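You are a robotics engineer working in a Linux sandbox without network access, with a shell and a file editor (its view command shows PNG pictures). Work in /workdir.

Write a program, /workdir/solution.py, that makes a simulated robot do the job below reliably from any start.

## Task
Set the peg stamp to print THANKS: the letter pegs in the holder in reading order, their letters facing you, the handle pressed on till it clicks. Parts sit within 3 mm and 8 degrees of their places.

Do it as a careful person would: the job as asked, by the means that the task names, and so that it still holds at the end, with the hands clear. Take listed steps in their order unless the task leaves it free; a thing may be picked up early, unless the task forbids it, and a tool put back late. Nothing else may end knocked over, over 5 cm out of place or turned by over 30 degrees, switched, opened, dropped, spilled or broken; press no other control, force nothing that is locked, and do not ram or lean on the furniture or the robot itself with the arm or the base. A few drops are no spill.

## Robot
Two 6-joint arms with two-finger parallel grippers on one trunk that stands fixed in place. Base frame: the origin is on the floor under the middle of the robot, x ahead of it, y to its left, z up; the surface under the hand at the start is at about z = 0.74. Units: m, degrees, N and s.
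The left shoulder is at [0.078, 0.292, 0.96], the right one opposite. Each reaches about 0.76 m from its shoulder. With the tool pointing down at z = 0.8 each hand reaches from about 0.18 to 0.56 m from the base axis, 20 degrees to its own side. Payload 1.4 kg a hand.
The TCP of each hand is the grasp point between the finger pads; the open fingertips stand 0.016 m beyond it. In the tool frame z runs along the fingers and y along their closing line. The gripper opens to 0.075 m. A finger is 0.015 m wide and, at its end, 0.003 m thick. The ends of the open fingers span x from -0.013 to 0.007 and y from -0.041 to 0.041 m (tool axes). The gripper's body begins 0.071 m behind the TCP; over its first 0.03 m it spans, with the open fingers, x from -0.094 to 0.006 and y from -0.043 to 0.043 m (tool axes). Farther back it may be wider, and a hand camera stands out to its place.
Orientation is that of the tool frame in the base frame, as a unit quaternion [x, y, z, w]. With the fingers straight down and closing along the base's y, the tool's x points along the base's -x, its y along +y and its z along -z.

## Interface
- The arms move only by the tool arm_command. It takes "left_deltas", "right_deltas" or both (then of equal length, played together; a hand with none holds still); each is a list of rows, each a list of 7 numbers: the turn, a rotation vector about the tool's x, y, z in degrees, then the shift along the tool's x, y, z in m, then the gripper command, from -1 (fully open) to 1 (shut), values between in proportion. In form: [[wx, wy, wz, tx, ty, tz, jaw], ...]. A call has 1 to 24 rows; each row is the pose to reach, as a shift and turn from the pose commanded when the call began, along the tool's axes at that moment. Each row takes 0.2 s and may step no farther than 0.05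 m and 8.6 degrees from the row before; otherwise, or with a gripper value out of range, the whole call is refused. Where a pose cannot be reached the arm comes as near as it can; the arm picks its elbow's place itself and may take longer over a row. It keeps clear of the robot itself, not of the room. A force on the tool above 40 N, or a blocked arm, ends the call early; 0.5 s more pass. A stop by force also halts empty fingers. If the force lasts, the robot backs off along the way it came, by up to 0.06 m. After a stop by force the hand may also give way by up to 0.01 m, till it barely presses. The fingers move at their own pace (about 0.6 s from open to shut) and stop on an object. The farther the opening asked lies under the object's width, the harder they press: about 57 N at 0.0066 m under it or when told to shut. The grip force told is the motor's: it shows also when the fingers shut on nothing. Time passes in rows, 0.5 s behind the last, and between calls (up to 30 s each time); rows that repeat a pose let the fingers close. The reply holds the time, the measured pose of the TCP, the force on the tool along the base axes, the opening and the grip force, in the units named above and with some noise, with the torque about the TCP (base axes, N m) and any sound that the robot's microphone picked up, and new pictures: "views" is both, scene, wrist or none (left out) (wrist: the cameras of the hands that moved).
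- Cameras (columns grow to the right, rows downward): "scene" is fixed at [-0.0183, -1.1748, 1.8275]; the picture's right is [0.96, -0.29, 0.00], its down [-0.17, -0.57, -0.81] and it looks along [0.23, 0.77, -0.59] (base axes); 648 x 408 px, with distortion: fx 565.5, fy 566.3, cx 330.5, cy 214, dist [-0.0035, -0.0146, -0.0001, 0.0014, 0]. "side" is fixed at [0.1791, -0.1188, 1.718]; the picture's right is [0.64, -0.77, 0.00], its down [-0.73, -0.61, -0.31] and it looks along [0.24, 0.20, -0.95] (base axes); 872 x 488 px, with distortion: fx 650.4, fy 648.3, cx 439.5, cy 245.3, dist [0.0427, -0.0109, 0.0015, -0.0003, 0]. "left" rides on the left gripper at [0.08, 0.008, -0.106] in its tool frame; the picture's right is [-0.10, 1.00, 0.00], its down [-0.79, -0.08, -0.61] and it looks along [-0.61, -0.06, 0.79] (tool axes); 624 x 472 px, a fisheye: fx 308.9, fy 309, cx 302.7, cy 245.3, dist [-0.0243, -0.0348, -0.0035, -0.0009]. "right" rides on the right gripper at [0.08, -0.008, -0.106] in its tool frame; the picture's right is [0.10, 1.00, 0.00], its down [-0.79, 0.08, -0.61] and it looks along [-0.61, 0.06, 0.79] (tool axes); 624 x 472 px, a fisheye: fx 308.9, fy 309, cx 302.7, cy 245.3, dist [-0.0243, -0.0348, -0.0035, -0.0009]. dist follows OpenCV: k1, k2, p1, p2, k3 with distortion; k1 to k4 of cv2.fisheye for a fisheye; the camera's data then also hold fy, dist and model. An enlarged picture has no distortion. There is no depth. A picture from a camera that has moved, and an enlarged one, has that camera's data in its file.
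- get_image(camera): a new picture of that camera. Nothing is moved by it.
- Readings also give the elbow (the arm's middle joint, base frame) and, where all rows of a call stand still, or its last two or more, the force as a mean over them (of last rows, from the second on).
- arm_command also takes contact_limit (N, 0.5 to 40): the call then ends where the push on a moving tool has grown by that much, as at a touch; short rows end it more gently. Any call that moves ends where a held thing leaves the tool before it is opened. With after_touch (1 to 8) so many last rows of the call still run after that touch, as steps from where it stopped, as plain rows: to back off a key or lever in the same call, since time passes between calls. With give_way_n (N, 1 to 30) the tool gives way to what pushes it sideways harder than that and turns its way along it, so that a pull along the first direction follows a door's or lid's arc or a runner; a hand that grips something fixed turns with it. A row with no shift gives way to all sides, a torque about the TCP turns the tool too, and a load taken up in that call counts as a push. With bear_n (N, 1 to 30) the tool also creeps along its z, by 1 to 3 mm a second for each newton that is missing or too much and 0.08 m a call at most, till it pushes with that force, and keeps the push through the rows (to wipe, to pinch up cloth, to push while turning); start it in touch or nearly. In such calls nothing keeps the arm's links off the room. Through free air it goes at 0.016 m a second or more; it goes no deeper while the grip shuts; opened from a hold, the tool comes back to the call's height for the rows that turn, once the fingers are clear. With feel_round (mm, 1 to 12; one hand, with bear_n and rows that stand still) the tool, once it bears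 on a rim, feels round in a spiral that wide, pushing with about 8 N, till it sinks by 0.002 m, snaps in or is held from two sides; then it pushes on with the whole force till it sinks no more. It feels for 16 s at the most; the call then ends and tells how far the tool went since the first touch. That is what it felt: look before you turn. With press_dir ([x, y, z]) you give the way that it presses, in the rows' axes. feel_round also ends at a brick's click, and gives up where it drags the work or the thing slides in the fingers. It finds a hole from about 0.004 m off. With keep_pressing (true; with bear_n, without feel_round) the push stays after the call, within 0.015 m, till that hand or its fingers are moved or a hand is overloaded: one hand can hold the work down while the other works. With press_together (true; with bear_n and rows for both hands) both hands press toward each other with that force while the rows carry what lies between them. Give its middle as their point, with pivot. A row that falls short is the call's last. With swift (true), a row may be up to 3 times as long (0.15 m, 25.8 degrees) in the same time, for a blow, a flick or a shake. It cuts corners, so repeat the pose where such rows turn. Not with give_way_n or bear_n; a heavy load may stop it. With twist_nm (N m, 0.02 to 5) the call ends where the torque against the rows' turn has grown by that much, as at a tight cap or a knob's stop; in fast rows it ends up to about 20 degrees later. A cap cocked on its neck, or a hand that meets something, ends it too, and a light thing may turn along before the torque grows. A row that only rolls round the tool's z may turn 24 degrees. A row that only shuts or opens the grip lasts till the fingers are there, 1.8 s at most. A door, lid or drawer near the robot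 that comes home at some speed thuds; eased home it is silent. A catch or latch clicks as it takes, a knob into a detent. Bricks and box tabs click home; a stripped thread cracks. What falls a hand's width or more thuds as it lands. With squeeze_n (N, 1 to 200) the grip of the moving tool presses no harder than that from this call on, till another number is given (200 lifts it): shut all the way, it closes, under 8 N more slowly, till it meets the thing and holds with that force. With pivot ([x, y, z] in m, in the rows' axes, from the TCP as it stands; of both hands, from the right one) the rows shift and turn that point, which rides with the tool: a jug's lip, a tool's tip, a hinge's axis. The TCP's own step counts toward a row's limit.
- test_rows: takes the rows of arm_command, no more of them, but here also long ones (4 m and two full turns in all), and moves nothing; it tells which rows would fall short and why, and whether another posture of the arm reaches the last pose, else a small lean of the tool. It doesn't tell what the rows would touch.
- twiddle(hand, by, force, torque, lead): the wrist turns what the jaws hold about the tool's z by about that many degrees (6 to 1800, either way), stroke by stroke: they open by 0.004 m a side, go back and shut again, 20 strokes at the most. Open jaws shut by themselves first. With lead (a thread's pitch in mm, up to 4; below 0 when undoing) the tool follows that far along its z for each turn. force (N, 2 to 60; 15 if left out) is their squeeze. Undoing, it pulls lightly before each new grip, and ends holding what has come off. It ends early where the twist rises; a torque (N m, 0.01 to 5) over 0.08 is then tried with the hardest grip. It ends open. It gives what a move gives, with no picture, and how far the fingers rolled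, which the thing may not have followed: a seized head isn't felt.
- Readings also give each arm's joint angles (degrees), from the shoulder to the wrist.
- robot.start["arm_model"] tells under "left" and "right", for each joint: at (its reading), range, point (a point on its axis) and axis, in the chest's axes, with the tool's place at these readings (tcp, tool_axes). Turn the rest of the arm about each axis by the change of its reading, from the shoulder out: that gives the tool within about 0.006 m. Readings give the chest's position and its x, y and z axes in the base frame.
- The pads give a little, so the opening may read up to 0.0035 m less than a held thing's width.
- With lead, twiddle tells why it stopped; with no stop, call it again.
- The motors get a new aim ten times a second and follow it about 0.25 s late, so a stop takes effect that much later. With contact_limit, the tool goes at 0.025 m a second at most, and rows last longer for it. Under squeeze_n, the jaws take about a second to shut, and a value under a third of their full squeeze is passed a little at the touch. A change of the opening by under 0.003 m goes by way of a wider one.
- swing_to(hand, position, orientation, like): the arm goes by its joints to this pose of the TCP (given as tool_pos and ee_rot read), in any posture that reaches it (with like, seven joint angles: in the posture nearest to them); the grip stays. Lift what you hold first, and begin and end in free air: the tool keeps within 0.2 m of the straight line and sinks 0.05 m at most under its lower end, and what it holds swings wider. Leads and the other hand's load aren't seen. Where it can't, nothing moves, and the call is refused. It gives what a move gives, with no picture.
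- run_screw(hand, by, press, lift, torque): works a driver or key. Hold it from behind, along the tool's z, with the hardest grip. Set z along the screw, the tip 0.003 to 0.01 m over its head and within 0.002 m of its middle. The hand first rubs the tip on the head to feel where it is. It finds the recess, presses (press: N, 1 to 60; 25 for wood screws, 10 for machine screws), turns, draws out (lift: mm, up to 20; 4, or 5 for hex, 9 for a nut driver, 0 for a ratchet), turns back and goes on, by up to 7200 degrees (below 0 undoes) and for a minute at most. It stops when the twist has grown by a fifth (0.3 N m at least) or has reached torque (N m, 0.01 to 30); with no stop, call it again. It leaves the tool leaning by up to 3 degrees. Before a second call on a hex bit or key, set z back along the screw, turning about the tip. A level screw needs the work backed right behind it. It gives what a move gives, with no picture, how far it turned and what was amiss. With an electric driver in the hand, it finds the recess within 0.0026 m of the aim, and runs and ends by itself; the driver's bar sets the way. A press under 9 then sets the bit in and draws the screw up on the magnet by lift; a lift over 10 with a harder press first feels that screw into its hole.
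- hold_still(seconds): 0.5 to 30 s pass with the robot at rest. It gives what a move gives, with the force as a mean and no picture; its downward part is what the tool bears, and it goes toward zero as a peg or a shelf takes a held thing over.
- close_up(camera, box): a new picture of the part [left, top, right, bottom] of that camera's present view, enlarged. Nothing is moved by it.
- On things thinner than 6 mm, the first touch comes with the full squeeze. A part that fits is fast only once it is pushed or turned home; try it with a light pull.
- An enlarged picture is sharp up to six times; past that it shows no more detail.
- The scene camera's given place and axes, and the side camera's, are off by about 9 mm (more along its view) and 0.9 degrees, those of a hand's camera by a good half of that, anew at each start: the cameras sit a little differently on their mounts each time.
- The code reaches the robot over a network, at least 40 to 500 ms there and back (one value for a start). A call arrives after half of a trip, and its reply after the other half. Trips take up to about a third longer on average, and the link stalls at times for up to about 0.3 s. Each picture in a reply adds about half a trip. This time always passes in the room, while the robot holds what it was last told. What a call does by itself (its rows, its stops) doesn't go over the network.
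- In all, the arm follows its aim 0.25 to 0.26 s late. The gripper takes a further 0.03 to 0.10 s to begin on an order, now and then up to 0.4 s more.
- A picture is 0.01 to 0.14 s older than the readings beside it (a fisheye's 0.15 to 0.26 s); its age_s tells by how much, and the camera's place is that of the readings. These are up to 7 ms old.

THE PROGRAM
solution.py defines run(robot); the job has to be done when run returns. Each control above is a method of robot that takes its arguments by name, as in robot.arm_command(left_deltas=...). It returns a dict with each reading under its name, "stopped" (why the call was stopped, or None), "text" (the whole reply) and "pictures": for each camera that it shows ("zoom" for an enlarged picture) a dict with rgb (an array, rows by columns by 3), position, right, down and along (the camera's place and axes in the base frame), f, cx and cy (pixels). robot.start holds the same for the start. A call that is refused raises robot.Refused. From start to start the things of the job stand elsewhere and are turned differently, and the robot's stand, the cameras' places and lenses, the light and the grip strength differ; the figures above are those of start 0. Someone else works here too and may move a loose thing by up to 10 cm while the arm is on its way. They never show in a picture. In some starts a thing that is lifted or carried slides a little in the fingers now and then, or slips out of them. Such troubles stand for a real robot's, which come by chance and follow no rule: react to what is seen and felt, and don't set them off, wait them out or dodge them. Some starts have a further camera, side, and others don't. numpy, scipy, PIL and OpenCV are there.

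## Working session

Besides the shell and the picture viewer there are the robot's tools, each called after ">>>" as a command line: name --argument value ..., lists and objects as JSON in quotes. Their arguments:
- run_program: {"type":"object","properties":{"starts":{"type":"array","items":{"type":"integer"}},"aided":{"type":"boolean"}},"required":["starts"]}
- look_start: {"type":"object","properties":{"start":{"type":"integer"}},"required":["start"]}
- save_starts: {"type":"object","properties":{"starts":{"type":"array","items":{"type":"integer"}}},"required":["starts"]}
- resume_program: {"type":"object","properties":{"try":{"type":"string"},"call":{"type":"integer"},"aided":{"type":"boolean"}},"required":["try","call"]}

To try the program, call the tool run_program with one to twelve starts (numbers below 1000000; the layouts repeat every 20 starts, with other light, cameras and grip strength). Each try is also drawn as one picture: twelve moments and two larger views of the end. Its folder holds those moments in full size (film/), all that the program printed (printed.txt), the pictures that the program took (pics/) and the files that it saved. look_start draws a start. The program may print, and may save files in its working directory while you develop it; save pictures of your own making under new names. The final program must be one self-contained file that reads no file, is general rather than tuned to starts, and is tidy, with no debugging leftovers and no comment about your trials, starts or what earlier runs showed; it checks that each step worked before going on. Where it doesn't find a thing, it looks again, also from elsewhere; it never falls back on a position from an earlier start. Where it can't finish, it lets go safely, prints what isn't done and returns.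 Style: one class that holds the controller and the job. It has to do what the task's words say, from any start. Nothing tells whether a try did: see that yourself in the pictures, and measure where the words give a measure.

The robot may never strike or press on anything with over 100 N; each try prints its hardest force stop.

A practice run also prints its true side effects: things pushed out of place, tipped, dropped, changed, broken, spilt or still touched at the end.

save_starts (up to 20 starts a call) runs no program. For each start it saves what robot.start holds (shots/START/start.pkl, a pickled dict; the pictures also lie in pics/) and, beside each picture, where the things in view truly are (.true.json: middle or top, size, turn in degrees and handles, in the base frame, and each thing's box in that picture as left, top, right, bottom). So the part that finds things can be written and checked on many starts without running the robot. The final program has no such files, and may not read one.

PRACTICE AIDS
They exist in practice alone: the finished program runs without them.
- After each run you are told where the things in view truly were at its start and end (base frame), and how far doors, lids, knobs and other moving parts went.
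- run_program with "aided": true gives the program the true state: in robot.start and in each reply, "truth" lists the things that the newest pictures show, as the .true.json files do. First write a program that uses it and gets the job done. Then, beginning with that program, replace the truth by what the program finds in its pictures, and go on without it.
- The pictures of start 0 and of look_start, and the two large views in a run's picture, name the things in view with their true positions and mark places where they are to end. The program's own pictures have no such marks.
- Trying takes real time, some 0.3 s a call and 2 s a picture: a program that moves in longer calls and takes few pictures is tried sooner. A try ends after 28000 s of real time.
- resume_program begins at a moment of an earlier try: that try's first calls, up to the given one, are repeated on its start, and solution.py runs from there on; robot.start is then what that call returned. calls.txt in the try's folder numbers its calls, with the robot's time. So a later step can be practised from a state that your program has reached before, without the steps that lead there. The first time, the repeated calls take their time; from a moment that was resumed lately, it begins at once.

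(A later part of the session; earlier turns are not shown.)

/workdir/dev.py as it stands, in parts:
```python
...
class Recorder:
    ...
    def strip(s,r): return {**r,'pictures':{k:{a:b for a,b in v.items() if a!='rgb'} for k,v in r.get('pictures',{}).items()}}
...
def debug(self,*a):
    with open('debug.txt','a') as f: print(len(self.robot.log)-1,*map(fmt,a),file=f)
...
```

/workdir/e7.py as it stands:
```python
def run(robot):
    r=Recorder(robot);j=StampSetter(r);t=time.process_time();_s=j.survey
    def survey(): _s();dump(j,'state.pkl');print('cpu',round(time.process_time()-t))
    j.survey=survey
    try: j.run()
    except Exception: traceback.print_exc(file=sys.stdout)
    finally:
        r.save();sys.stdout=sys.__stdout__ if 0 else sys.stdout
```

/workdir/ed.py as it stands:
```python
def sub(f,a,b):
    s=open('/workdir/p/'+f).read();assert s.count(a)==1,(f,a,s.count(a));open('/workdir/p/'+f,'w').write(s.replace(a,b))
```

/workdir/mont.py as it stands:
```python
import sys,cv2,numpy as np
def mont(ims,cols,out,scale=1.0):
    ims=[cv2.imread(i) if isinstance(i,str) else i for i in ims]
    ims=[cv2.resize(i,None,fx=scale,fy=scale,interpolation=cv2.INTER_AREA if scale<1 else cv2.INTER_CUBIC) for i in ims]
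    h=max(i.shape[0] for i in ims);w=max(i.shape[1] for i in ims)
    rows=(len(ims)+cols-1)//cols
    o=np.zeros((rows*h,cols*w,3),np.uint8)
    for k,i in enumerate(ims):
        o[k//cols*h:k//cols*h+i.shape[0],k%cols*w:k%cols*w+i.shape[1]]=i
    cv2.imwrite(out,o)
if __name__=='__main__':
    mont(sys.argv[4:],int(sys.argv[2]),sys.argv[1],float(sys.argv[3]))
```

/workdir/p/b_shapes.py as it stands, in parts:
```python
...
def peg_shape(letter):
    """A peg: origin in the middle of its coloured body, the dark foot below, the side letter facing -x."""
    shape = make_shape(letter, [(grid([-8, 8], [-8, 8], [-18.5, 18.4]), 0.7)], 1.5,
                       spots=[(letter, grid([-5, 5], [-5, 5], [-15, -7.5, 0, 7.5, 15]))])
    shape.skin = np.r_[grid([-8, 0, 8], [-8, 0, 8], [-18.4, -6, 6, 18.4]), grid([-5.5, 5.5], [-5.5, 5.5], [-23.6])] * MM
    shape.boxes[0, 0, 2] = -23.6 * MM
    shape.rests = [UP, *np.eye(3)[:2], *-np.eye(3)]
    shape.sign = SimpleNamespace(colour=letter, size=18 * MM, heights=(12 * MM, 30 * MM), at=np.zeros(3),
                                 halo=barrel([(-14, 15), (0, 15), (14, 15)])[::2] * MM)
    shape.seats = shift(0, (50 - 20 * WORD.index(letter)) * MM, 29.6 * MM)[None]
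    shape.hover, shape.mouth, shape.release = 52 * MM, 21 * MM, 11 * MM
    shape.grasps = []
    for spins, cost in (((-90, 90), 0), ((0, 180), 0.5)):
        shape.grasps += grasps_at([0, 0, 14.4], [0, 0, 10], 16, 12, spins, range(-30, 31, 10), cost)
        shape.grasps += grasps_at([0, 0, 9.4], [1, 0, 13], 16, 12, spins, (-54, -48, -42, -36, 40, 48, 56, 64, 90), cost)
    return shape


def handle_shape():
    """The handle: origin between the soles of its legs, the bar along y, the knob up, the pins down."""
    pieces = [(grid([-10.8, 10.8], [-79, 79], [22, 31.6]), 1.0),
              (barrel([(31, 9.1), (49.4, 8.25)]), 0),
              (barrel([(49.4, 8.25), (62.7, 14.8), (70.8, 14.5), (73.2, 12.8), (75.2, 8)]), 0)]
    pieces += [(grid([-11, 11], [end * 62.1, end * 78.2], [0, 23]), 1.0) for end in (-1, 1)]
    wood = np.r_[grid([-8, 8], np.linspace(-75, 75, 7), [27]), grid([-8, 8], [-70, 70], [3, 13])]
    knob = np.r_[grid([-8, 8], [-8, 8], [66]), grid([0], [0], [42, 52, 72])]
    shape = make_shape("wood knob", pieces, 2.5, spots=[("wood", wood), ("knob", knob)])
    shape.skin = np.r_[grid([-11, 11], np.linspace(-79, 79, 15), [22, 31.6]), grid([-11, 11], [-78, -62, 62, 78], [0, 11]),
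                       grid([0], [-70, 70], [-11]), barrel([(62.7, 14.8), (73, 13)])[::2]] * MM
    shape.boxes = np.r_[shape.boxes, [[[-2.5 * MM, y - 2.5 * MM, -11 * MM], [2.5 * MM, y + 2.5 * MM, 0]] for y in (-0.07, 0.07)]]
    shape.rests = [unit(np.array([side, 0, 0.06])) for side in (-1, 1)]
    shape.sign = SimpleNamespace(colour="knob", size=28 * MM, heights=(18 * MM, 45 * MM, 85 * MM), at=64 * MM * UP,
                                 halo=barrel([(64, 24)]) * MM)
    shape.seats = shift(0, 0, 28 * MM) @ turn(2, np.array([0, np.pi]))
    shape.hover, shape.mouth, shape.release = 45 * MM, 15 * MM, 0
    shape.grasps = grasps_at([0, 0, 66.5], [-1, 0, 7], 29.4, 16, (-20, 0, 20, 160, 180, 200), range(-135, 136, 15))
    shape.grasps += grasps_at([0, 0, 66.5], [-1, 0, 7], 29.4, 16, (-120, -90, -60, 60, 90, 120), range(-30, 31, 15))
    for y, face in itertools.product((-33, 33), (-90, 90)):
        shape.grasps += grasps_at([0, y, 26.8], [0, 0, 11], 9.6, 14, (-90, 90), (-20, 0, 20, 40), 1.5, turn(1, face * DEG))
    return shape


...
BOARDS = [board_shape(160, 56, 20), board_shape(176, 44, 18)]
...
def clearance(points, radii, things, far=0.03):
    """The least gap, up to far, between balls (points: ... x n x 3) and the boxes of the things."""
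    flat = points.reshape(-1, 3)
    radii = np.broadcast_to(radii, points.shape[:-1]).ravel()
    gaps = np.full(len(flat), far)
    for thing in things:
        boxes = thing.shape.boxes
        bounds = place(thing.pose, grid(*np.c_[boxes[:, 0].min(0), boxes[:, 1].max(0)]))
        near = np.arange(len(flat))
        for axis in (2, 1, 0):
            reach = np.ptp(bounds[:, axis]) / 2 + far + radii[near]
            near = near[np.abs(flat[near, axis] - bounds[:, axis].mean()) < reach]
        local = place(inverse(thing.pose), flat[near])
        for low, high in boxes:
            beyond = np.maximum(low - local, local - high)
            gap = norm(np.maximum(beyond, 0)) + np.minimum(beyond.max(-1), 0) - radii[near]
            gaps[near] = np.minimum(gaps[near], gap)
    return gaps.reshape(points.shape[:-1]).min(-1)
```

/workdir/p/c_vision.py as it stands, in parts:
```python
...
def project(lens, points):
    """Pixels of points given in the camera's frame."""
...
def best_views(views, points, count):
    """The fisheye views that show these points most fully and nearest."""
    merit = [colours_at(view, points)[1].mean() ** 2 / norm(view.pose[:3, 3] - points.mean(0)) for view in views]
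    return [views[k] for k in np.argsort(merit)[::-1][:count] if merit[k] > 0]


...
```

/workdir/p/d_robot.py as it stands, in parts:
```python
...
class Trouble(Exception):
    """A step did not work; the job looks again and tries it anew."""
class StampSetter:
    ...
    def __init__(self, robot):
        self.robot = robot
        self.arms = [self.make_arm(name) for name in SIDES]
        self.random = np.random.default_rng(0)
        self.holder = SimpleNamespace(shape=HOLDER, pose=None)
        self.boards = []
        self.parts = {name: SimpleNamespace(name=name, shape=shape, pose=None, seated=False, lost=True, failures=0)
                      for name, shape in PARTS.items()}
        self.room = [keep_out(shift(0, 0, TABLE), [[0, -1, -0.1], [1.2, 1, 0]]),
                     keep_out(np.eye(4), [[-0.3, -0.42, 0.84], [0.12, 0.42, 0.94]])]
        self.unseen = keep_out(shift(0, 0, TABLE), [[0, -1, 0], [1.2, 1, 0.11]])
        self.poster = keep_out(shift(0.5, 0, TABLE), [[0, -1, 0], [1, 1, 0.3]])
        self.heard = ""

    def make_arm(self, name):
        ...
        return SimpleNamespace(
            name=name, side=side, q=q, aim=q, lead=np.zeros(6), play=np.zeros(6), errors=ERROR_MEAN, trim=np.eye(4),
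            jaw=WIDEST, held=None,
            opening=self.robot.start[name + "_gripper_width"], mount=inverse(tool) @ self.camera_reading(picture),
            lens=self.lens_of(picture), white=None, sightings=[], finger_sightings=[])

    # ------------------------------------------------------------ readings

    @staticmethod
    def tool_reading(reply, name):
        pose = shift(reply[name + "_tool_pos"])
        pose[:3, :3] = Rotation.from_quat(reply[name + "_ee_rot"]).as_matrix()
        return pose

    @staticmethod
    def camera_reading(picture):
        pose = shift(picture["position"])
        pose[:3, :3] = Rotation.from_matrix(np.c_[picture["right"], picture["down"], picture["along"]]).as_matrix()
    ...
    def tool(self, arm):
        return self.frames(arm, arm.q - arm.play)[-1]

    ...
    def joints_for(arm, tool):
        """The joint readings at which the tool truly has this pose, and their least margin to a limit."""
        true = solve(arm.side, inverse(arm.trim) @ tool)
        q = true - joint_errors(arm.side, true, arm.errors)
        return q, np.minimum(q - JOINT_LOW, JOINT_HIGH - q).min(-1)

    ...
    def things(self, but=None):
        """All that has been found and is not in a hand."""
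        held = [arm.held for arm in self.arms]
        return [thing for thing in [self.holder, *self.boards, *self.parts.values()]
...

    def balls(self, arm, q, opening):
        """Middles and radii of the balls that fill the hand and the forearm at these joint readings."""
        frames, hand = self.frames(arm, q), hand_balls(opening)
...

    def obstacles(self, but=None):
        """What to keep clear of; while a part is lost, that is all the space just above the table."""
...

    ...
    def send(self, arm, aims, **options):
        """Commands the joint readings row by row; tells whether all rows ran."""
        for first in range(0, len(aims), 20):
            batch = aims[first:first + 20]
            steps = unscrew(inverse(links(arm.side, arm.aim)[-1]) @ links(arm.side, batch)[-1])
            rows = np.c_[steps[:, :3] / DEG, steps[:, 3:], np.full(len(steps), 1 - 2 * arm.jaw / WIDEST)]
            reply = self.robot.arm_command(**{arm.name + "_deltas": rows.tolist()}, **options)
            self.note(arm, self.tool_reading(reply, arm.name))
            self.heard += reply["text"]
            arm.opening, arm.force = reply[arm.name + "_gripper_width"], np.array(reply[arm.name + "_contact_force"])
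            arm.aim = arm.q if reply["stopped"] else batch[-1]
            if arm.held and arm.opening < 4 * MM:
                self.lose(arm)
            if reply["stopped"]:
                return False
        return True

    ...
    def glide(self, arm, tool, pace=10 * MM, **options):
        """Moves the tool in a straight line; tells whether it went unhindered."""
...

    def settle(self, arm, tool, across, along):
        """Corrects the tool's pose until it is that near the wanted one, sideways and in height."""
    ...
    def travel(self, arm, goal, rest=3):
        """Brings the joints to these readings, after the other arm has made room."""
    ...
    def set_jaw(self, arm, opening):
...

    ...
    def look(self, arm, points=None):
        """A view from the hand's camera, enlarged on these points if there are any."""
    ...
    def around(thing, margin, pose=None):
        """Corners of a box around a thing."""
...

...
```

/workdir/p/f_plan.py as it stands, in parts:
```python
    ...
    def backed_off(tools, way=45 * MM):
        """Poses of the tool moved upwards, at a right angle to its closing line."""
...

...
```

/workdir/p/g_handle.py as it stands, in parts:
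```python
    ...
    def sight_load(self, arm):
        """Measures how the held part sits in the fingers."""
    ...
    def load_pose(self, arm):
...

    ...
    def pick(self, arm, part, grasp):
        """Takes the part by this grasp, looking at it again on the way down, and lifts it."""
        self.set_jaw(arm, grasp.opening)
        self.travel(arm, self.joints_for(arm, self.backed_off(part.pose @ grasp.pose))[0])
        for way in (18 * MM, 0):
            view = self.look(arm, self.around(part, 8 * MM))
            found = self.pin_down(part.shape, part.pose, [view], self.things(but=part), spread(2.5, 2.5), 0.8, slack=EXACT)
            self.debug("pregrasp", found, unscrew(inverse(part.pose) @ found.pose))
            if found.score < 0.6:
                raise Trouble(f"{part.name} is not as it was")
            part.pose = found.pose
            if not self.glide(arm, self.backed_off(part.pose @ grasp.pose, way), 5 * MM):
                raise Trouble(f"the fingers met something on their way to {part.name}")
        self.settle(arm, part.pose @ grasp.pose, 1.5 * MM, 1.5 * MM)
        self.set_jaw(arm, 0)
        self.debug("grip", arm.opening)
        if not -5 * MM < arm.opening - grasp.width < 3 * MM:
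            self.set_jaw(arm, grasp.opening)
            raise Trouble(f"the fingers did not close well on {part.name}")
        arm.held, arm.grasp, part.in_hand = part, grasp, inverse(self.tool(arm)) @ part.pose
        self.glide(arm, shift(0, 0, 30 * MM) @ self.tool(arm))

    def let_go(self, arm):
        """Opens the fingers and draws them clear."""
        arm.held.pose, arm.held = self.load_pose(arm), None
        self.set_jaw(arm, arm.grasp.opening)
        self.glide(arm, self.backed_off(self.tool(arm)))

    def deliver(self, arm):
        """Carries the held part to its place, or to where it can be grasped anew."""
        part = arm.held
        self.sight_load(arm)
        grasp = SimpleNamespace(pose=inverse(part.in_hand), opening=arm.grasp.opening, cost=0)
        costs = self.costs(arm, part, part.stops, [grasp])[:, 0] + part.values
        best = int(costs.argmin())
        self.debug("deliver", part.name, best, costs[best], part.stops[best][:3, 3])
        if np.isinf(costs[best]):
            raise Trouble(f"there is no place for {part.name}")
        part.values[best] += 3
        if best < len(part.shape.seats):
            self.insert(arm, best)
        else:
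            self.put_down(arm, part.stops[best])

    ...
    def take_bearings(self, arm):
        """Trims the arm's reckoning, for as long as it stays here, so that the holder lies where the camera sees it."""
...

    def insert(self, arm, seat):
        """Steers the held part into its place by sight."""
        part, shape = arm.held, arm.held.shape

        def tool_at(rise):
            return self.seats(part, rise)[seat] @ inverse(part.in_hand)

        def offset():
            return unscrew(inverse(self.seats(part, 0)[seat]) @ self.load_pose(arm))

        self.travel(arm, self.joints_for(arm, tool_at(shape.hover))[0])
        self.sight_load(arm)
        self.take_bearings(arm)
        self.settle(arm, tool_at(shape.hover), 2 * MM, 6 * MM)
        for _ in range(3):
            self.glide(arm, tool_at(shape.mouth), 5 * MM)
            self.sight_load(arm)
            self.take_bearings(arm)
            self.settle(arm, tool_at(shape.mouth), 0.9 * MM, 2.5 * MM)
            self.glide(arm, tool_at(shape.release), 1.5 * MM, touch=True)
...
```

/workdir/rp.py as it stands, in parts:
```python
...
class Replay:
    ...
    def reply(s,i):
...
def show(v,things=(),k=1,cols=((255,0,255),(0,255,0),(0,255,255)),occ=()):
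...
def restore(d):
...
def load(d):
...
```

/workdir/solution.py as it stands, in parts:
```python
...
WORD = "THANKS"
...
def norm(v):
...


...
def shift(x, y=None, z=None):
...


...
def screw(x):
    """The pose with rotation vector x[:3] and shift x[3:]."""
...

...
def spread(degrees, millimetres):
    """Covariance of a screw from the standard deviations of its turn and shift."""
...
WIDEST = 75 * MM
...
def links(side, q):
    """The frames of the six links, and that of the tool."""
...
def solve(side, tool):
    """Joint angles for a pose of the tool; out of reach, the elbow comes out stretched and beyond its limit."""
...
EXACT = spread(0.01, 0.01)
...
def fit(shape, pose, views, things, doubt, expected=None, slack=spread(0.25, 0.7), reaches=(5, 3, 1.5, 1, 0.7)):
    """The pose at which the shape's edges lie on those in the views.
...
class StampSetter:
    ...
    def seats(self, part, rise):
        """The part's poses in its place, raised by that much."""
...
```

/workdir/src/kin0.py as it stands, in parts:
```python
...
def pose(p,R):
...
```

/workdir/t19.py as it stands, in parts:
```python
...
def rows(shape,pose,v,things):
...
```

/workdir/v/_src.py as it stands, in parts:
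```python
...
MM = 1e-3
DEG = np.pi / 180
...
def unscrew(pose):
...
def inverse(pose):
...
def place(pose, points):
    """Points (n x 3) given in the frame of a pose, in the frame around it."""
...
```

>>> run_program --starts '[0]'

```text
start 0: the program ran to its end; ended at 594 s after 343 calls; force stops 0; side effects: none; picture: runs/013_start0/film.png
truly, at the start (base frame, m): letter peg middle [0.378, 0.126, 0.761], turned -140.0 degrees; letter peg middle [0.269, -0.049, 0.761], turned 138.0 degrees; letter peg middle [0.29, 0.089, 0.761], turned -15.0 degrees; letter peg middle [0.315, 0.251, 0.761], turned -28.0 degrees; letter peg middle [0.584, -0.072, 0.761], turned -146.0 degrees; letter peg middle [0.479, -0.073, 0.761], turned 48.0 degrees; stamp handle middle [0.505, 0.052, 0.79], turned -107.0 degrees; peg holder middle [0.425, 0.015, 0.758], turned -90.0 degrees; letter rack middle [0.425, -0.17, 0.75], turned -90.0 degrees; letter rack middle [0.425, 0.2, 0.75], turned -90.0 degrees; handle rest middle [0.505, 0.052, 0.749], turned -107.0 degrees; pink postal box right inner wall middle [0.373, 0.418, 0.741], turned to 0.0 degrees (shut 90.0, open 0.0); pink postal box right wall top middle [0.373, 0.444, 0.741], turned to 0.0 degrees (shut 90.0, open 0.0); pink postal box right front ear middle [0.297, 0.474, 0.741], turned to -0.0 degrees (shut 90.0, open 0.0); pink postal box right outer wall middle [0.373, 0.47, 0.741], turned to 0.0 degrees (shut 90.0, open 0.0); dispenser rod middle [0.522, -0.441, 0.766], turned -57.0 degrees
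truly, at the end (base frame, m): letter peg middle [0.425, 0.065, 0.767], turned -90.0 degrees; letter peg middle [0.424, 0.045, 0.767], turned -90.0 degrees; letter peg middle [0.424, 0.026, 0.767], turned -90.0 degrees; letter peg middle [0.425, 0.006, 0.767], turned -90.0 degrees; letter peg middle [0.424, -0.015, 0.767], turned -90.0 degrees; letter peg middle [0.424, -0.034, 0.767], turned -90.0 degrees; stamp handle middle [0.424, 0.015, 0.8], turned -90.0 degrees; pink postal box right front ear middle [0.297, 0.474, 0.741], turned to -0.0 degrees (shut 90.0, open 0.0); pink postal box right wall top middle [0.373, 0.444, 0.741], turned to 0.0 degrees (shut 90.0, open 0.0); pink postal box right inner wall middle [0.373, 0.418, 0.741], turned to 0.0 degrees (shut 90.0, open 0.0); pink postal box right outer wall middle [0.373, 0.47, 0.741], turned to 0.0 degrees (shut 90.0, open 0.0); pink postal box front wall middle [0.296, 0.585, 0.741], turned to 0.0 degrees (shut 90.0, open 0.0); pink postal box middle [0.373, 0.585, 0.741], turned -90.0 degrees; pink postal box right back ear middle [0.449, 0.474, 0.741], turned to 0.0 degrees (shut 90.0, open 0.0); pink postal box back wall middle [0.45, 0.585, 0.741], turned to -0.0 degrees (shut 90.0, open 0.0); dispenser rod middle [0.522, -0.441, 0.766], turned -57.0 degrees
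truly, parts that move: pink postal box right inner wall turns from 90 (shut) to 0 (open) degrees: 0 at the start, 0 to 0 on the way, 0 at the end; pink postal box right wall top turns from 90 (shut) to 0 (open) degrees: 0 at the start, 0 to 0 on the way, 0 at the end; pink postal box right front ear turns from 90 (shut) to 0 (open) degrees: -0 at the start, -0 to -0 on the way, -0 at the end; pink postal box right outer wall turns from 90 (shut) to 0 (open) degrees: 0 at the start, 0 to 0 on the way, 0 at the end; pink postal box front wall turns from 90 (shut) to 0 (open) degrees: 0 at the start, 0 to 0 on the way, 0 at the end; pink postal box right back ear turns from 90 (shut) to 0 (open) degrees: 0 at the start, 0 to 0 on the way, 0 at the end; pink postal box back wall turns from 90 (shut) to 0 (open) degrees: -0 at the start, -0 to -0 on the way, -0 at the end; pink postal box right lid wing turns from 90 (shut) to 0 (open) degrees: 0 at the start, 0 to 0 on the way, 0 at the end
cpu 88
```

```bash
cd /workdir; grep -v -e settle -e pregrasp runs/013_start0/debug.txt | sed 's/ sd [^]]*]//' | cut -c1-200
```

```text
68 found handle [0.51 0.06 0.75] 1
68 found S [ 0.49 -0.07  0.76] 1
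68 found K [ 0.59 -0.07  0.76] -1
68 found N [0.32 0.25 0.76] 1
68 found A [0.29 0.09 0.76] -0.9997
68 found H [ 0.27 -0.05  0.76] 1
68 found T [0.38 0.13 0.76] -1
68 surveyed
71 letters T 0.9173 [ 0.   -0.87 -0.83  0.    0.7  -0.67  2.11 -0.12]
71 plan T left [127.3 127.3 0.0|0.0 0.0 24.4]
80 grip 0.0153
82 load score 0.94 col 0.79 seen 43 [0.3 -0.9 -0.4|-0.7 0.1 0.0]
82 deliver T 0 0.0001375 [0.43 0.07 0.78]
85 load score 0.93 col 0.83 seen 42 [0.1 0.2 0.2|0.3 -0.2 -0.3]
86 holder score 0.94 col 0.74 seen 162 [0.0 0.6 -0.2|-0.2 0.3 -0.4]
88 load score 0.93 col 0.88 seen 42 [-0.1 0.0 0.0|-0.1 -0.0 -0.0]
89 holder score 0.98 col 0.75 seen 132 [-0.2 0.1 0.1|0.4 0.2 0.1]
94 down [0.1 -0.1 0.3|0.2 0.1 12.2] [-0.5  0.5  1.4]
98 holder score 0.95 col 0.72 seen 254 [0.2 -0.0 0.0|-0.0 0.5 0.3]
99 seat T True score 0.89 col 0.82 seen 53 [-0.1 0.0 -0.0|0.1 -0.1 -1.9]
102 letters H 0.9275 [ 2.31 -0.53  1.04  0.28 -0.89 -0.9   0.    0.  ]
102 plan H right [-122.0 122.0 10.7|-0.0 -1.7 24.2]
111 grip 0.0152
113 load score 0.91 col 0.80 seen 54 [0.1 0.5 0.4|-1.0 0.1 0.5]
113 deliver H 0 0.05746 [0.43 0.05 0.78]
116 load score 0.86 col 0.83 seen 53 [-0.7 -0.8 -0.7|0.0 0.5 -0.5]
117 holder score 0.96 col 0.89 seen 129 [0.1 0.9 0.0|2.0 -0.3 -0.6]
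120 load score 0.92 col 0.73 seen 45 [-0.0 0.6 0.1|0.2 0.3 -0.3]
121 holder score 0.86 col 0.75 seen 155 [0.1 0.2 0.1|-0.8 0.5 -0.1]
123 down [-0.2 0.2 -0.0|-0.3 -1.2 12.9] [-1.1 -0.3  2.4]
127 holder score 0.98 col 0.89 seen 161 [-0.1 0.0 -0.1|1.1 -0.2 0.2]
128 seat H True score 0.90 col 0.86 seen 44 [-0.2 -0.3 1.2|-0.4 0.1 -0.8]
131 letters A 0.9582 [-0.77  0.    0.   -0.88  1.93  0.52  0.27 -0.25]
131 plan A left [127.3 127.3 0.0|0.0 0.0 24.4]
139 grip 0.0151
141 load score 0.94 col 0.86 seen 46 [0.0 1.4 0.1|0.7 0.1 0.4]
141 deliver A 0 0.02989 [0.43 0.03 0.78]
144 load score 0.94 col 0.91 seen 45 [0.7 -0.1 -0.0|0.2 -0.9 -1.4]
145 holder score 0.98 col 0.77 seen 179 [-0.0 0.5 -0.2|0.3 -0.2 -0.1]
149 load score 0.80 col 0.78 seen 21 [-0.5 -0.1 0.2|0.0 -0.2 -0.1]
150 holder score 0.94 col 0.77 seen 170 [-0.0 0.2 0.1|0.1 0.8 -0.6]
153 down [-0.1 -0.1 -0.1|1.2 -0.2 12.9] [-0.7  0.1  1.6]
157 holder score 0.98 col 0.76 seen 250 [0.1 -0.1 -0.1|-0.2 -0.3 0.7]
158 seat A False score 0.92 col 0.92 seen 35 [-0.2 -0.0 0.1|-0.0 0.0 -2.1]
162 letters A 0.9137 [2.05 0.07 0.33 0.67 0.   0.   0.   0.  ]
162 plan A left [127.3 127.3 0.0|0.0 0.0 24.4]
170 grip 0.0149
172 load score 0.88 col 0.82 seen 31 [-0.6 0.5 0.7|-0.0 -0.5 -0.9]
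172 deliver A 0 0.01499 [0.43 0.03 0.78]
174 load score 0.94 col 0.91 seen 49 [0.5 -0.1 -0.5|-0.1 -0.1 -0.4]
175 holder score 0.98 col 0.76 seen 179 [0.0 0.9 -0.2|0.1 -0.0 0.1]
177 load score 0.86 col 0.80 seen 25 [-0.5 -0.0 0.3|0.1 -0.0 0.2]
178 holder score 0.98 col 0.79 seen 172 [-0.2 0.1 0.1|0.4 -0.0 -0.7]
181 down [0.1 -0.0 -0.1|0.2 -0.2 13.3] [-0.5  0.4  0.4]
185 holder score 0.98 col 0.79 seen 252 [0.2 0.1 0.0|-0.6 0.3 0.7]
186 seat A False score 0.89 col 0.92 seen 34 [-0.2 -0.3 0.0|-0.3 -0.0 -2.5]
190 letters A 0.9348 [2.   0.08 0.33 0.66 0.   0.   0.   0.  ]
190 plan A left [127.3 127.3 0.0|0.0 0.0 24.4]
199 grip 0.0151
201 load score 0.87 col 0.72 seen 34 [-0.3 -0.4 0.6|-0.7 -0.8 -0.3]
201 deliver A 0 0.0197 [0.43 0.03 0.78]
203 load score 0.89 col 0.88 seen 42 [-0.2 -0.1 -0.4|-0.1 -0.2 -0.2]
204 holder score 0.96 col 0.79 seen 180 [0.1 0.8 -0.3|-0.7 -0.3 0.2]
206 load score 0.69 col 0.78 seen 22 [0.0 0.1 0.2|-0.0 -0.0 -0.1]
207 holder score 0.97 col 0.79 seen 170 [-0.1 -0.0 0.1|0.6 0.4 -0.8]
210 down [-0.1 0.1 -0.1|-0.1 -0.7 12.0] [-0.7 -1.1  0.2]
214 holder score 0.96 col 0.79 seen 253 [0.1 0.2 0.1|0.5 0.6 0.7]
215 seat A True score 0.90 col 0.90 seen 36 [0.1 -0.4 0.3|-0.6 -0.0 -1.5]
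218 letters N 0.9684 [ 1.06  0.41  0.19 -0.54  0.    0.   -0.87 -0.82]
218 plan N left [127.3 127.3 0.0|0.0 0.0 24.4]
226 grip 0.0147
228 load score 0.94 col 0.87 seen 47 [0.5 1.0 0.2|-0.2 -0.2 -1.1]
228 deliver N 0 0.02825 [0.43 0.01 0.78]
231 load score 0.92 col 0.84 seen 47 [-0.9 -0.2 -0.2|0.1 0.9 1.4]
232 holder score 0.92 col 0.77 seen 162 [0.2 0.7 -0.0|0.6 0.7 -0.2]
235 load score 0.88 col 0.76 seen 22 [-0.3 -0.3 0.0|0.1 -0.0 0.0]
236 holder score 0.94 col 0.76 seen 143 [-0.1 0.1 -0.0|0.3 0.1 -0.3]
237 down [-0.2 0.1 0.1|-0.7 -1.0 12.5] [-2.8  2.4 -0.2]
241 holder score 0.93 col 0.81 seen 218 [0.2 -0.3 -0.2|-1.2 -0.6 0.7]
242 seat N True score 0.93 col 0.86 seen 39 [0.4 0.4 0.1|0.2 -0.3 -1.9]
245 letters K 0.9684 [ 0.    0.   -0.86 -0.87  0.33  0.38  2.16 -0.42]
245 plan K right [-110.4 110.4 29.6|-0.0 -5.0 23.1]
254 grip 0.015
256 load score 0.83 col 0.74 seen 59 [0.1 -0.3 0.5|-0.8 0.8 0.1]
256 deliver K 0 0.1365 [ 0.43 -0.01  0.78]
259 load score 0.87 col 0.70 seen 59 [0.2 -0.2 -0.7|0.2 -0.2 0.1]
260 holder score 0.96 col 0.85 seen 184 [0.2 0.8 0.3|-0.8 1.0 -0.8]
263 load score 0.84 col 0.80 seen 59 [0.4 -0.2 0.4|0.0 -0.1 0.2]
264 holder score 0.93 col 0.86 seen 174 [0.0 -0.2 0.0|0.1 0.6 -0.5]
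267 down [0.1 -0.1 0.0|1.0 0.1 12.8] [ 0.   0.3 -0.3]
271 holder score 0.88 col 0.81 seen 204 [0.0 0.2 -0.2|1.2 -1.8 0.7]
272 seat K True score 0.88 col 0.81 seen 44 [-0.2 -0.0 1.4|0.0 0.1 -0.7]
275 letters S 0.958 [ 0.9  -0.67  2.07  0.28  0.   -0.81 -0.77  0.  ]
275 plan S right [0.0 180.0 0.0|0.0 0.0 24.4]
283 grip 0.015
285 load score 0.90 col 0.79 seen 45 [0.4 0.5 0.6|-0.3 -1.0 -0.5]
285 deliver S 0 2.021 [ 0.43 -0.03  0.78]
288 load score 0.94 col 0.72 seen 47 [-0.2 -0.5 0.2|-0.4 -0.0 0.5]
289 holder score 0.98 col 0.72 seen 207 [0.3 0.3 0.1|0.0 -0.1 -1.7]
291 load score 0.93 col 0.81 seen 52 [-0.2 -0.5 -0.4|-0.5 -0.3 0.9]
292 holder score 0.97 col 0.73 seen 193 [0.1 0.1 0.1|0.0 0.4 -0.2]
297 down [-0.1 -0.0 -0.2|-0.3 -0.3 10.8] [-2.3 -0.9 -0.8]
301 holder score 0.95 col 0.72 seen 207 [-0.1 0.0 0.1|-0.6 0.8 0.5]
302 seat S True score 0.90 col 0.91 seen 46 [0.2 -0.3 0.5|-0.2 1.3 0.1]
309 plan handle left [-178.5 0.0 23.5|2.8 -0.0 73.0]
316 grip 0.028
318 load score 0.81 col 0.79 seen 195 [0.3 -0.0 -0.2|0.3 -0.7 -0.3]
318 deliver handle 1 0.03428 [0.43 0.02 0.77]
321 load score 0.77 col 0.78 seen 195 [-0.1 -0.3 0.2|0.1 0.1 -0.1]
322 holder score 0.96 col 0.77 seen 206 [-0.2 -0.2 -0.1|0.1 0.3 -1.1]
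324 load score 0.80 col 0.72 seen 189 [-0.1 0.2 0.1|-0.0 -0.0 0.1]
325 holder score 0.96 col 0.73 seen 170 [-0.0 -0.0 0.1|0.3 0.9 0.1]
327 down [0.3 0.2 -0.2|0.3 0.7 1.8] [-0.3 -1.2  0.6]
328 press [0.2 0.2 -0.1|0.4 0.2 0.2] [-4.9  3.3 -1.7] []
329 press [0.2 0.2 -0.1|0.5 0.2 -0.0] [-0.4  0.5  1.5] []
330 press [0.1 0.2 -0.1|0.5 0.2 -0.3] [-0.7  0.2  2. ] []
331 press [0.2 0.3 -0.1|0.4 0.3 -1.3] [0.7 0.3 3.2] []
332 press [0.2 0.3 -0.1|-0.1 0.6 -1.3] [ 5.6 -4.   4.6] ['heard: snap']
333 press [0.2 0.3 -0.1|-0.1 0.6 -1.7] [0.2 0.8 3.7] []
334 press [0.2 0.3 -0.1|-0.1 0.6 -2.0] [-0.2 -0.9  4.6] []
335 press [0.2 0.5 -0.1|-0.9 0.6 -2.4] [-0.4 -1.3  6. ] []
336 press [0.3 0.5 -0.2|-1.2 0.8 -2.5] [-1.1  1.4  5.9] []
337 press [0.3 0.6 -0.2|-1.6 1.0 -2.7] [0.1 0.2 6.7] []
341 holder score 0.98 col 0.71 seen 173 [-0.1 0.1 -0.2|-0.6 -0.9 0.3]
342 seat handle True score 0.88 col 0.77 seen 175 [-0.2 -1.4 0.2|0.3 -0.2 -1.7]
```

View /workdir/runs/013_start0/film.png

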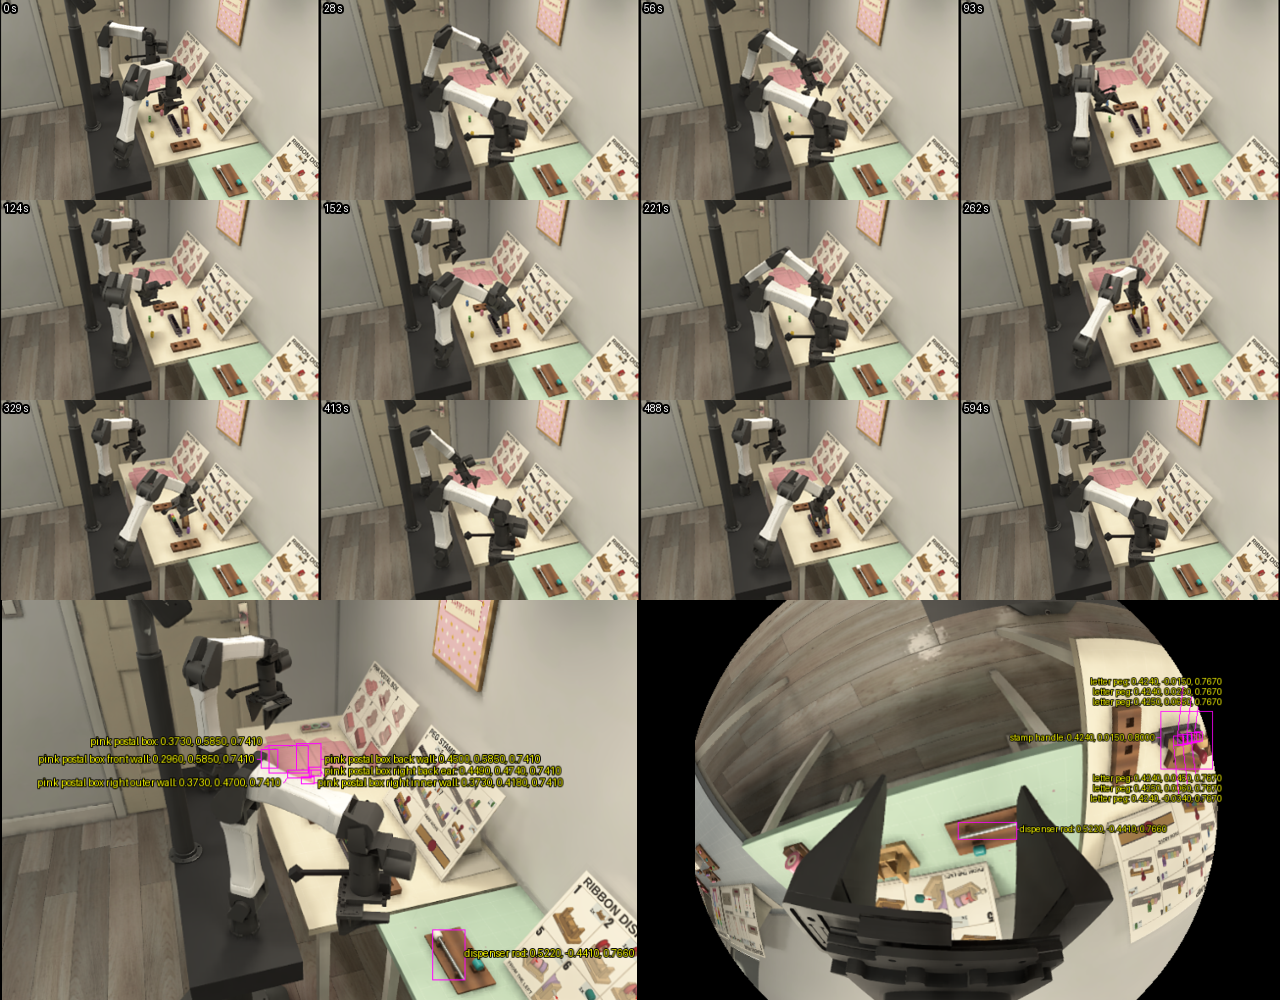

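```bash
cd /workdir && grep -e settle runs/013_start0/debug.txt | awk '{printf "%s:%s %s %s  ", $1,$5,$6,$7} NR%6==0{print ""}' | sed 's/:[^|]*|/:/g' | head -20; python - <<'E'
import pickle,collections
L=pickle.load(open('runs/013_start0/log.pkl','rb'))
print([(i,r['text'].split('chest axes')[-1].split('\n',1)[1][:80]) for i,(n,k,r) in enumerate(L) if n=='arm_command' and '\n' in r['text'].split('chest axes')[-1].strip()]);print(L[332][2].keys())
E
```

```text
79:-0.4 1.2 0.7]  86:-1.3 -0.0 1.6]  89:-2.0 -0.4 0.5]  90:0.9 -2.1 -0.9]  91:0.8 -0.5 -1.3]  92:-0.6 0.7 -0.1]  
109:1.0 -1.1 -0.0]  110:0.2 -1.3 -0.0]  117:-5.4 4.6 1.1]  118:0.9 1.3 1.3]  121:1.7 2.4 5.0]  122:-0.0 0.2 0.9]  
138:-0.2 0.9 -0.2]  145:-2.8 -1.4 -1.8]  146:-2.3 -0.7 -2.4]  147:-0.0 -1.3 1.0]  150:1.0 -0.1 1.9]  151:1.5 0.1 0.5]  
152:0.7 0.4 -0.1]  169:0.4 0.0 0.1]  175:-0.2 1.3 -1.1]  178:-1.4 -0.4 0.4]  179:1.1 -1.1 1.0]  180:-0.2 0.1 -1.2]  
197:-0.7 0.4 2.8]  198:-1.1 0.5 -0.4]  204:1.2 0.3 -0.3]  207:-3.2 1.0 0.3]  208:0.6 -1.4 1.9]  209:-0.5 -0.1 -1.8]  
224:-1.8 -1.1 0.2]  225:-0.9 0.4 -0.6]  232:-2.1 1.5 -0.9]  233:1.2 -0.2 1.5]  236:-0.7 -0.2 -0.7]  253:0.4 -0.5 0.6]  
260:-0.3 -1.8 0.9]  261:0.2 -1.2 -0.7]  264:-0.6 0.7 1.5]  265:-0.7 -0.8 -1.1]  266:0.8 0.1 0.2]  281:-0.6 0.6 1.7]  
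282:0.6 1.2 -0.2]  289:0.7 1.2 2.4]  292:-2.3 0.3 1.8]  293:0.0 1.2 0.4]  294:-0.2 1.0 0.1]  295:-0.8 -0.5 -1.3]  
315:1.2 -0.3 1.2]  322:-0.5 -0.4 -2.7]  325:-1.8 0.4 -0.5]  326:-0.5 -0.4 -1.4]  [(332, 'heard: snap')]
dict_keys(['stopped', 'text', 'clock', 'left_tool_pos', 'left_ee_rot', 'left_contact_force', 'left_torque', 'left_gripper_width', 'left_grip_force', 'left_joint angles', 'left_elbow', 'right_tool_pos', 'right_ee_rot', 'right_contact_force', 'right_torque', 'right_gripper_width', 'right_grip_force', 'right_joint angles', 'right_elbow', "left joints allow a turn about the tool's z of", 'chest position', 'chest axes', 'heard', 'pictures'])
```

```bash
cd /workdir && cat > t20.py <<'E'
exec(open('rp.py').read())
ims=[]
for s,n in ((4,'handle'),(7,'handle'),(13,'handle'),(13,'K'),(2,'A'),(14,'handle')):
    d=f'runs/010_start{s}';R,j,views,c=restore(d)
    P,B,j.poster=pickle.load(open(d+'/stock.pkl','rb'))
    for m in P: j.parts[m].pose=P[m];j.parts[m].lost=False
    j.boards=[SimpleNamespace(shape=BOARDS[k],pose=p) for k,p in B]
    p=j.parts[n];v=best_views(views,place(p.pose,p.shape.skin),1)[0];im=show(v,[(p.shape,p.pose)],3)
    u=(project(v,place(inverse(v.pose)@p.pose,p.shape.skin)).mean(0)*3).astype(int);x,y=np.clip(u-250,0,[im.shape[1]-500,im.shape[0]-500]);ims.append(im[y:y+500,x:x+500])
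    print(s,n,'knob/up',p.pose[:3,2],'at',p.pose[:3,3],'poster gap',clearance(place(p.pose,p.shape.skin),0,[j.poster],1).round(3),'foot',j.poster.pose[:3,3],unscrew(j.poster.pose)[:3]/DEG)
    G=p.shape.grasps;tools=p.pose@np.array([g.pose for g in G]);rows=[]
    for arm in j.arms:
        q,m=j.joints_for(arm,np.array([tools,j.backed_off(tools)]))
        for k in np.flatnonzero((m.min(0)>-6*DEG)&(tools[:,2,2]<-.2)&(abs(tools[:,2,1])<.45)):
            b=j.balls(arm,q[:,k],G[k].opening);gs=[clearance(*b,[o]).min() for o in j.obstacles(but=p)];o=int(np.argmin(gs));ob=j.obstacles(but=p)[o]
            per=clearance(b[0][:,:,None],b[1][:,None],[ob]).min(0).argmin()
            rows.append((min(gs),'%s g%d m%.0f gap%.0f %s ball%s'%(arm.name[0],k,m[:,k].min()/DEG,min(gs)/MM,'poster' if ob is j.poster else getattr(ob.shape,'colour','room'),(place(inverse(tools[k]),b[0][0])[per]/MM).round())))
    for r in sorted(rows,reverse=True)[:4]: print('     ',r[1])
mont(ims,3,'v/m.png',.9)
E
python t20.py
```

```text
4 handle knob/up [ 0.93 -0.19  0.31] at [0.65 0.03 0.75] poster gap 0 foot [0.7  0.06 0.74] [-0.37 31.    1.35]
      l g94 m25 gap-22 room ball[  90.    0. -121.]
      l g75 m31 gap-23 room ball[  90.    0. -121.]
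      r g113 m17 gap-23 room ball[  90.   -0. -121.]
7 handle knob/up [0.81 0.13 0.58] at [0.54 0.15 0.75] poster gap 0 foot [0.58 0.11 0.74] [ 0.   30.33 -0.01]
      l g92 m65 gap-1 poster ball[ -4. -24.  15.]
      l g91 m49 gap-1 poster ball[ -4. -24.  15.]
      l g72 m61 gap-2 poster ball[-4. 24. 15.]
      l g73 m63 gap-3 holder ball[  90.    0. -121.]
13 handle knob/up [ 0.95  0.29 -0.09] at [0.64 0.1  0.77] poster gap 0 foot [0.72 0.12 0.74] [-0.1  32.33  0.33]
      l g18 m16 gap-1 brown ball[ 4. 25. -1.]
13 K knob/up [ 0. -0. -1.] at [ 0.67 -0.04  0.76] poster gap 0 foot [0.72 0.12 0.74] [-0.1  32.33  0.33]
2 A knob/up [ 0.94 -0.19 -0.28] at [ 0.47 -0.31  0.76] poster gap 0 foot [ 0.62 -0.07  0.74] [-0.31 32.33  1.07]
14 handle knob/up [-0.04  0.96 -0.27] at [ 0.58 -0.03  0.77] poster gap 0 foot [0.71 0.09 0.74] [-0.94 32.32  3.25]
      l g174 m16 gap2 brown ball[ 6. 13. 14.]
      r g175 m20 gap2 brown ball[ 5. 13. 15.]
      l g175 m53 gap1 brown ball[ 6. 13. 14.]
      l g92 m-4 gap1 room ball[-4. 24. 14.]
```

View /workdir/v/m.png

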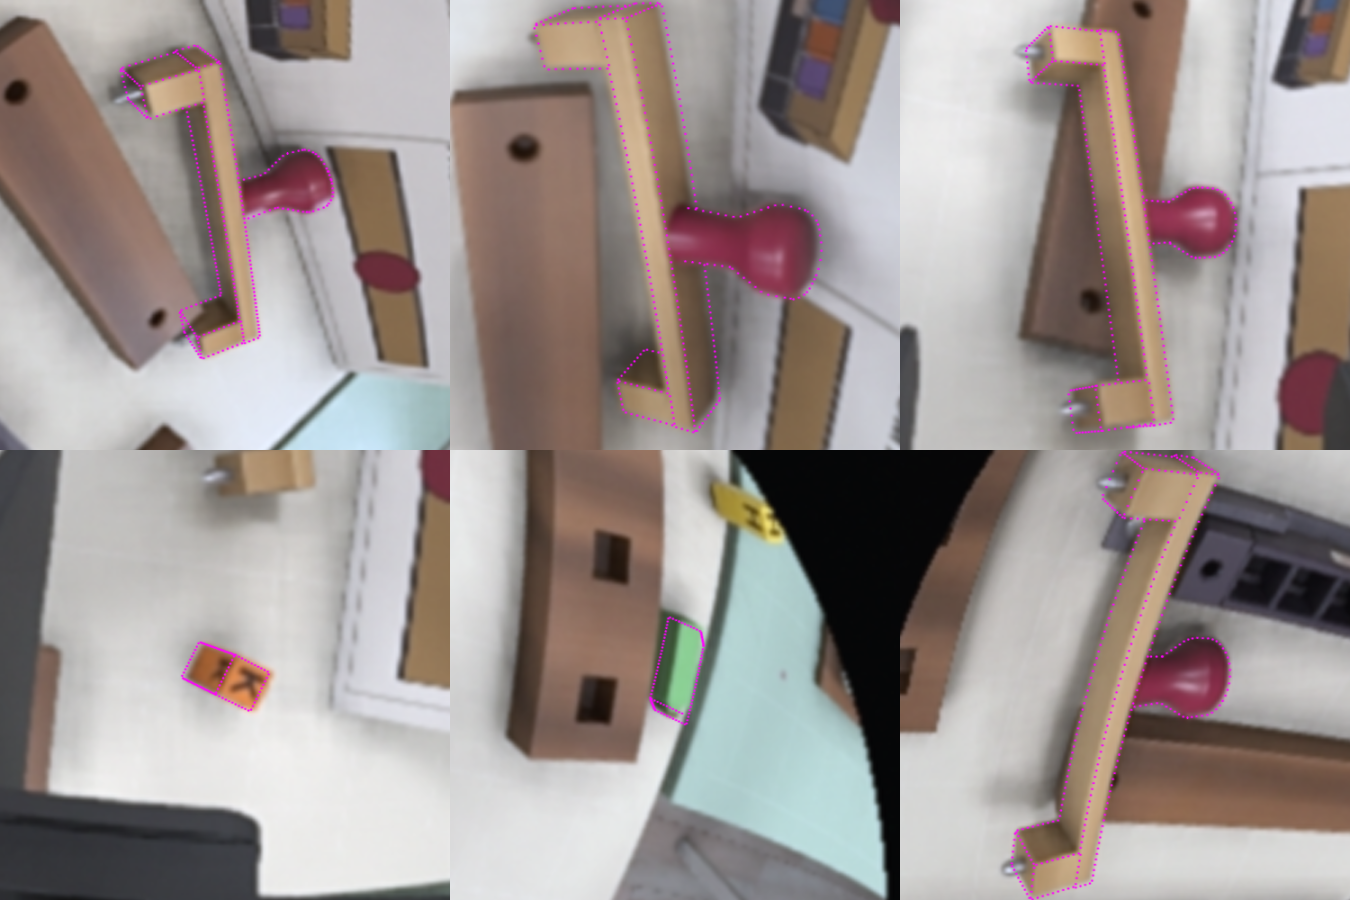

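```bash
cd /workdir && python - <<'E'
from ed import sub
sub('b_shapes.py','gaps = np.full(len(flat), far)','gaps = np.full(len(flat), float(far))')
sub('b_shapes.py','[22, 31.6]), 1.0),\n','[22, 31.1]), 1.0),\n')
sub('b_shapes.py','[(31, 9.1)','[(30.5, 9.1)')
sub('b_shapes.py','15), [22, 31.6])','15), [22, 31.1])')
sub('b_shapes.py','[0, y, 26.8], [0, 0, 11], 9.6','[0, y, 26.5], [0, 0, 11], 9.1')
sub('d_robot.py','''            self.heard += reply["text"]
''','''            self.listen(reply)
''')
sub('d_robot.py','''        self.heard = ""
''','''        self.clicked = False
''')
sub('d_robot.py','''    @staticmethod
    def note(arm, tool):''','''    def listen(self, reply):
        self.clicked |= any(sound in str(reply.get("heard")) for sound in ("snap", "click"))

    @staticmethod
    def note(arm, tool):''')
s=open('p/g_handle.py').read()
s=s.replace('''        self.glide(arm, shift(0, 0, 30 * MM) @ self.tool(arm))

''','''        if not self.started(part, part.pose):
            self.glide(arm, shift(0, 0, 30 * MM) @ self.tool(arm))

''').replace('''on the way down, and lifts it."""''','''on the way down, and lifts it if it has to travel."""''')
s=s.replace('''        """Opens the fingers and draws them clear."""
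        arm.held.pose, arm.held = self.load_pose(arm), None
''','''        """Stops pressing, opens the fingers and draws them clear."""
        self.send(arm, np.array([arm.q] * 2))
        arm.held.pose, arm.held, arm.lead = self.load_pose(arm), None, np.zeros(6)
''')
s=s.replace('''        part = arm.held
        self.sight_load(arm)
        grasp =''','''        part = arm.held
        if self.started(part, self.load_pose(arm)):
            return self.push_home(arm)
        self.sight_load(arm)
        grasp =''')
s=s[:s.index('    def insert')]+'''    def offset(self, part, pose):
        """The screw from the part's place to this pose."""
        return min(unscrew(inverse(self.seats(part, 0)) @ pose), key=lambda step: norm(step[:3]))

    def started(self, part, pose):
        """Whether the part at this pose has entered its place, the right way round."""
        step = self.offset(part, pose)
        return norm(step[:3]) < 6 * DEG and norm(step[3:5]) < 4 * MM and step[5] < part.shape.entered

    def insert(self, arm, seat):
        """Steers the held part into its place by sight."""
        part, shape = arm.held, arm.held.shape

        def tool_at(rise):
            return self.seats(part, rise)[seat] @ inverse(part.in_hand)

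        self.travel(arm, self.joints_for(arm, tool_at(shape.hover))[0])
        self.sight_load(arm)
        self.take_bearings(arm)
        self.settle(arm, tool_at(shape.hover), 2 * MM, 6 * MM)
        for _ in range(3):
            self.glide(arm, tool_at(shape.mouth), 5 * MM)
            self.sight_load(arm)
            self.take_bearings(arm)
            self.settle(arm, tool_at(shape.mouth), 0.9 * MM, 2.5 * MM)
            for deeper in (0, 3 * MM, 3 * MM):
                self.glide(arm, tool_at(shape.release - deeper), 1.5 * MM, touch=True)
                self.debug("down", self.offset(part, self.load_pose(arm)), arm.force)
                if self.started(part, self.load_pose(arm)):
                    return self.push_home(arm)
        self.glide(arm, tool_at(shape.hover), 5 * MM)
        raise Trouble(f"{part.name} does not go in")

    def push_home(self, arm):
        """Lets a peg slide down, or presses the handle till it clicks; then lets go and checks by sight."""
        part = arm.held
        for _ in range(12):
            if part.name in WORD or self.clicked or arm.force[2] > 28:
                break
            tools = shift(0, 0, -np.array([1.5, 3, 4.5, 6, 6]) * MM) @ links(arm.side, arm.aim)[-1]
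            if not self.send(arm, solve(arm.side, tools)):
                break
            self.debug("press", self.offset(part, self.load_pose(arm)), arm.force, self.clicked)
        self.let_go(arm)
        self.set_jaw(arm, WIDEST)
        self.take_bearings(arm)
        self.check_seat(part, self.look(arm, self.around(part, 12 * MM)))
        if not part.seated:
            raise Trouble(f"{part.name} is not home")

    def check_seat(self, part, view):
        """Notes whether a close view shows the part all the way down in its place."""
        seat = part.pose @ inverse(screw(self.offset(part, part.pose)))
        fits = [fit(part.shape, shift(0, 0, rise * MM) @ seat, [view], self.things(but=part), spread(2, [0.8, 0.8, 8]),
                    slack=EXACT, reaches=(3, 2, 1.5, 1, 0.7)) for rise in (0, 4, 8, 13)]
        found = max(fits, key=lambda found: found.score)
        down = found.score > 0.55 and self.started(part, found.pose) and self.offset(part, found.pose)[5] < 2 * MM
        part.seated = down and (part.name in WORD or self.clicked)
        part.pose = seat if down else found.pose
        self.debug("seat", part.name, part.seated, found, unscrew(inverse(seat) @ found.pose))

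'''
s=s.replace('''        self.travel(arm, self.joints_for(arm, tool_at(shape.hover))[0])
''','''        self.clicked = False
        self.travel(arm, self.joints_for(arm, tool_at(shape.hover))[0])
''')
open('p/g_handle.py','w').write(s)
sub('b_shapes.py','shape.hover, shape.mouth, shape.release = 52 * MM, 21 * MM, 11 * MM','shape.hover, shape.mouth, shape.entered, shape.release = np.array([52, 21, 13.5, 10]) * MM')
sub('b_shapes.py','shape.hover, shape.mouth, shape.release = 45 * MM, 15 * MM, 0','shape.hover, shape.mouth, shape.entered, shape.release = np.array([45, 15, 6, 0]) * MM')
E
cat > sm.py <<'E'
import sys,re,glob,pickle
# short summary of runs
for d in sorted(sum([glob.glob(f'/workdir/runs/{a}*') for a in sys.argv[1:]],[]),key=lambda d:(d.split('_')[0],int(d.split('start')[-1]))):
    L=open(d+'/debug.txt').read().split('\n');out=[];downs=0
    for l in L:
        w=l.split()
        if not w: continue
        if w[0]=='STOP': out.append('STOP%s(%s)'%(w[1],' '.join(w[7:13])))
        elif w[1]=='TROUBLE': out.append('!%s(%s)'%(w[0],' '.join(w[2:])))
        elif w[1]=='down': downs+=1
        elif w[1]=='seat': out.append(w[2][:2]+('' if w[3]=='True' else '?')+('x%d'%downs if downs>1 else ''));downs=0
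        elif w[1]=='put': out.append('put')
        elif w[1]=='found' and int(w[0])>90: out.append('found:'+w[2])
    P=open(d+'/printed.txt').read().strip().split('\n')
    print(d.split('/')[-1],L[-2].split()[0],' '.join(out),'|',P[-1][:100] if len(P)>1 else '')
E
cat p/[a-z]_*.py dev.py e7.py > solution.py && python -c "import solution"
```

```text
(no output)
```

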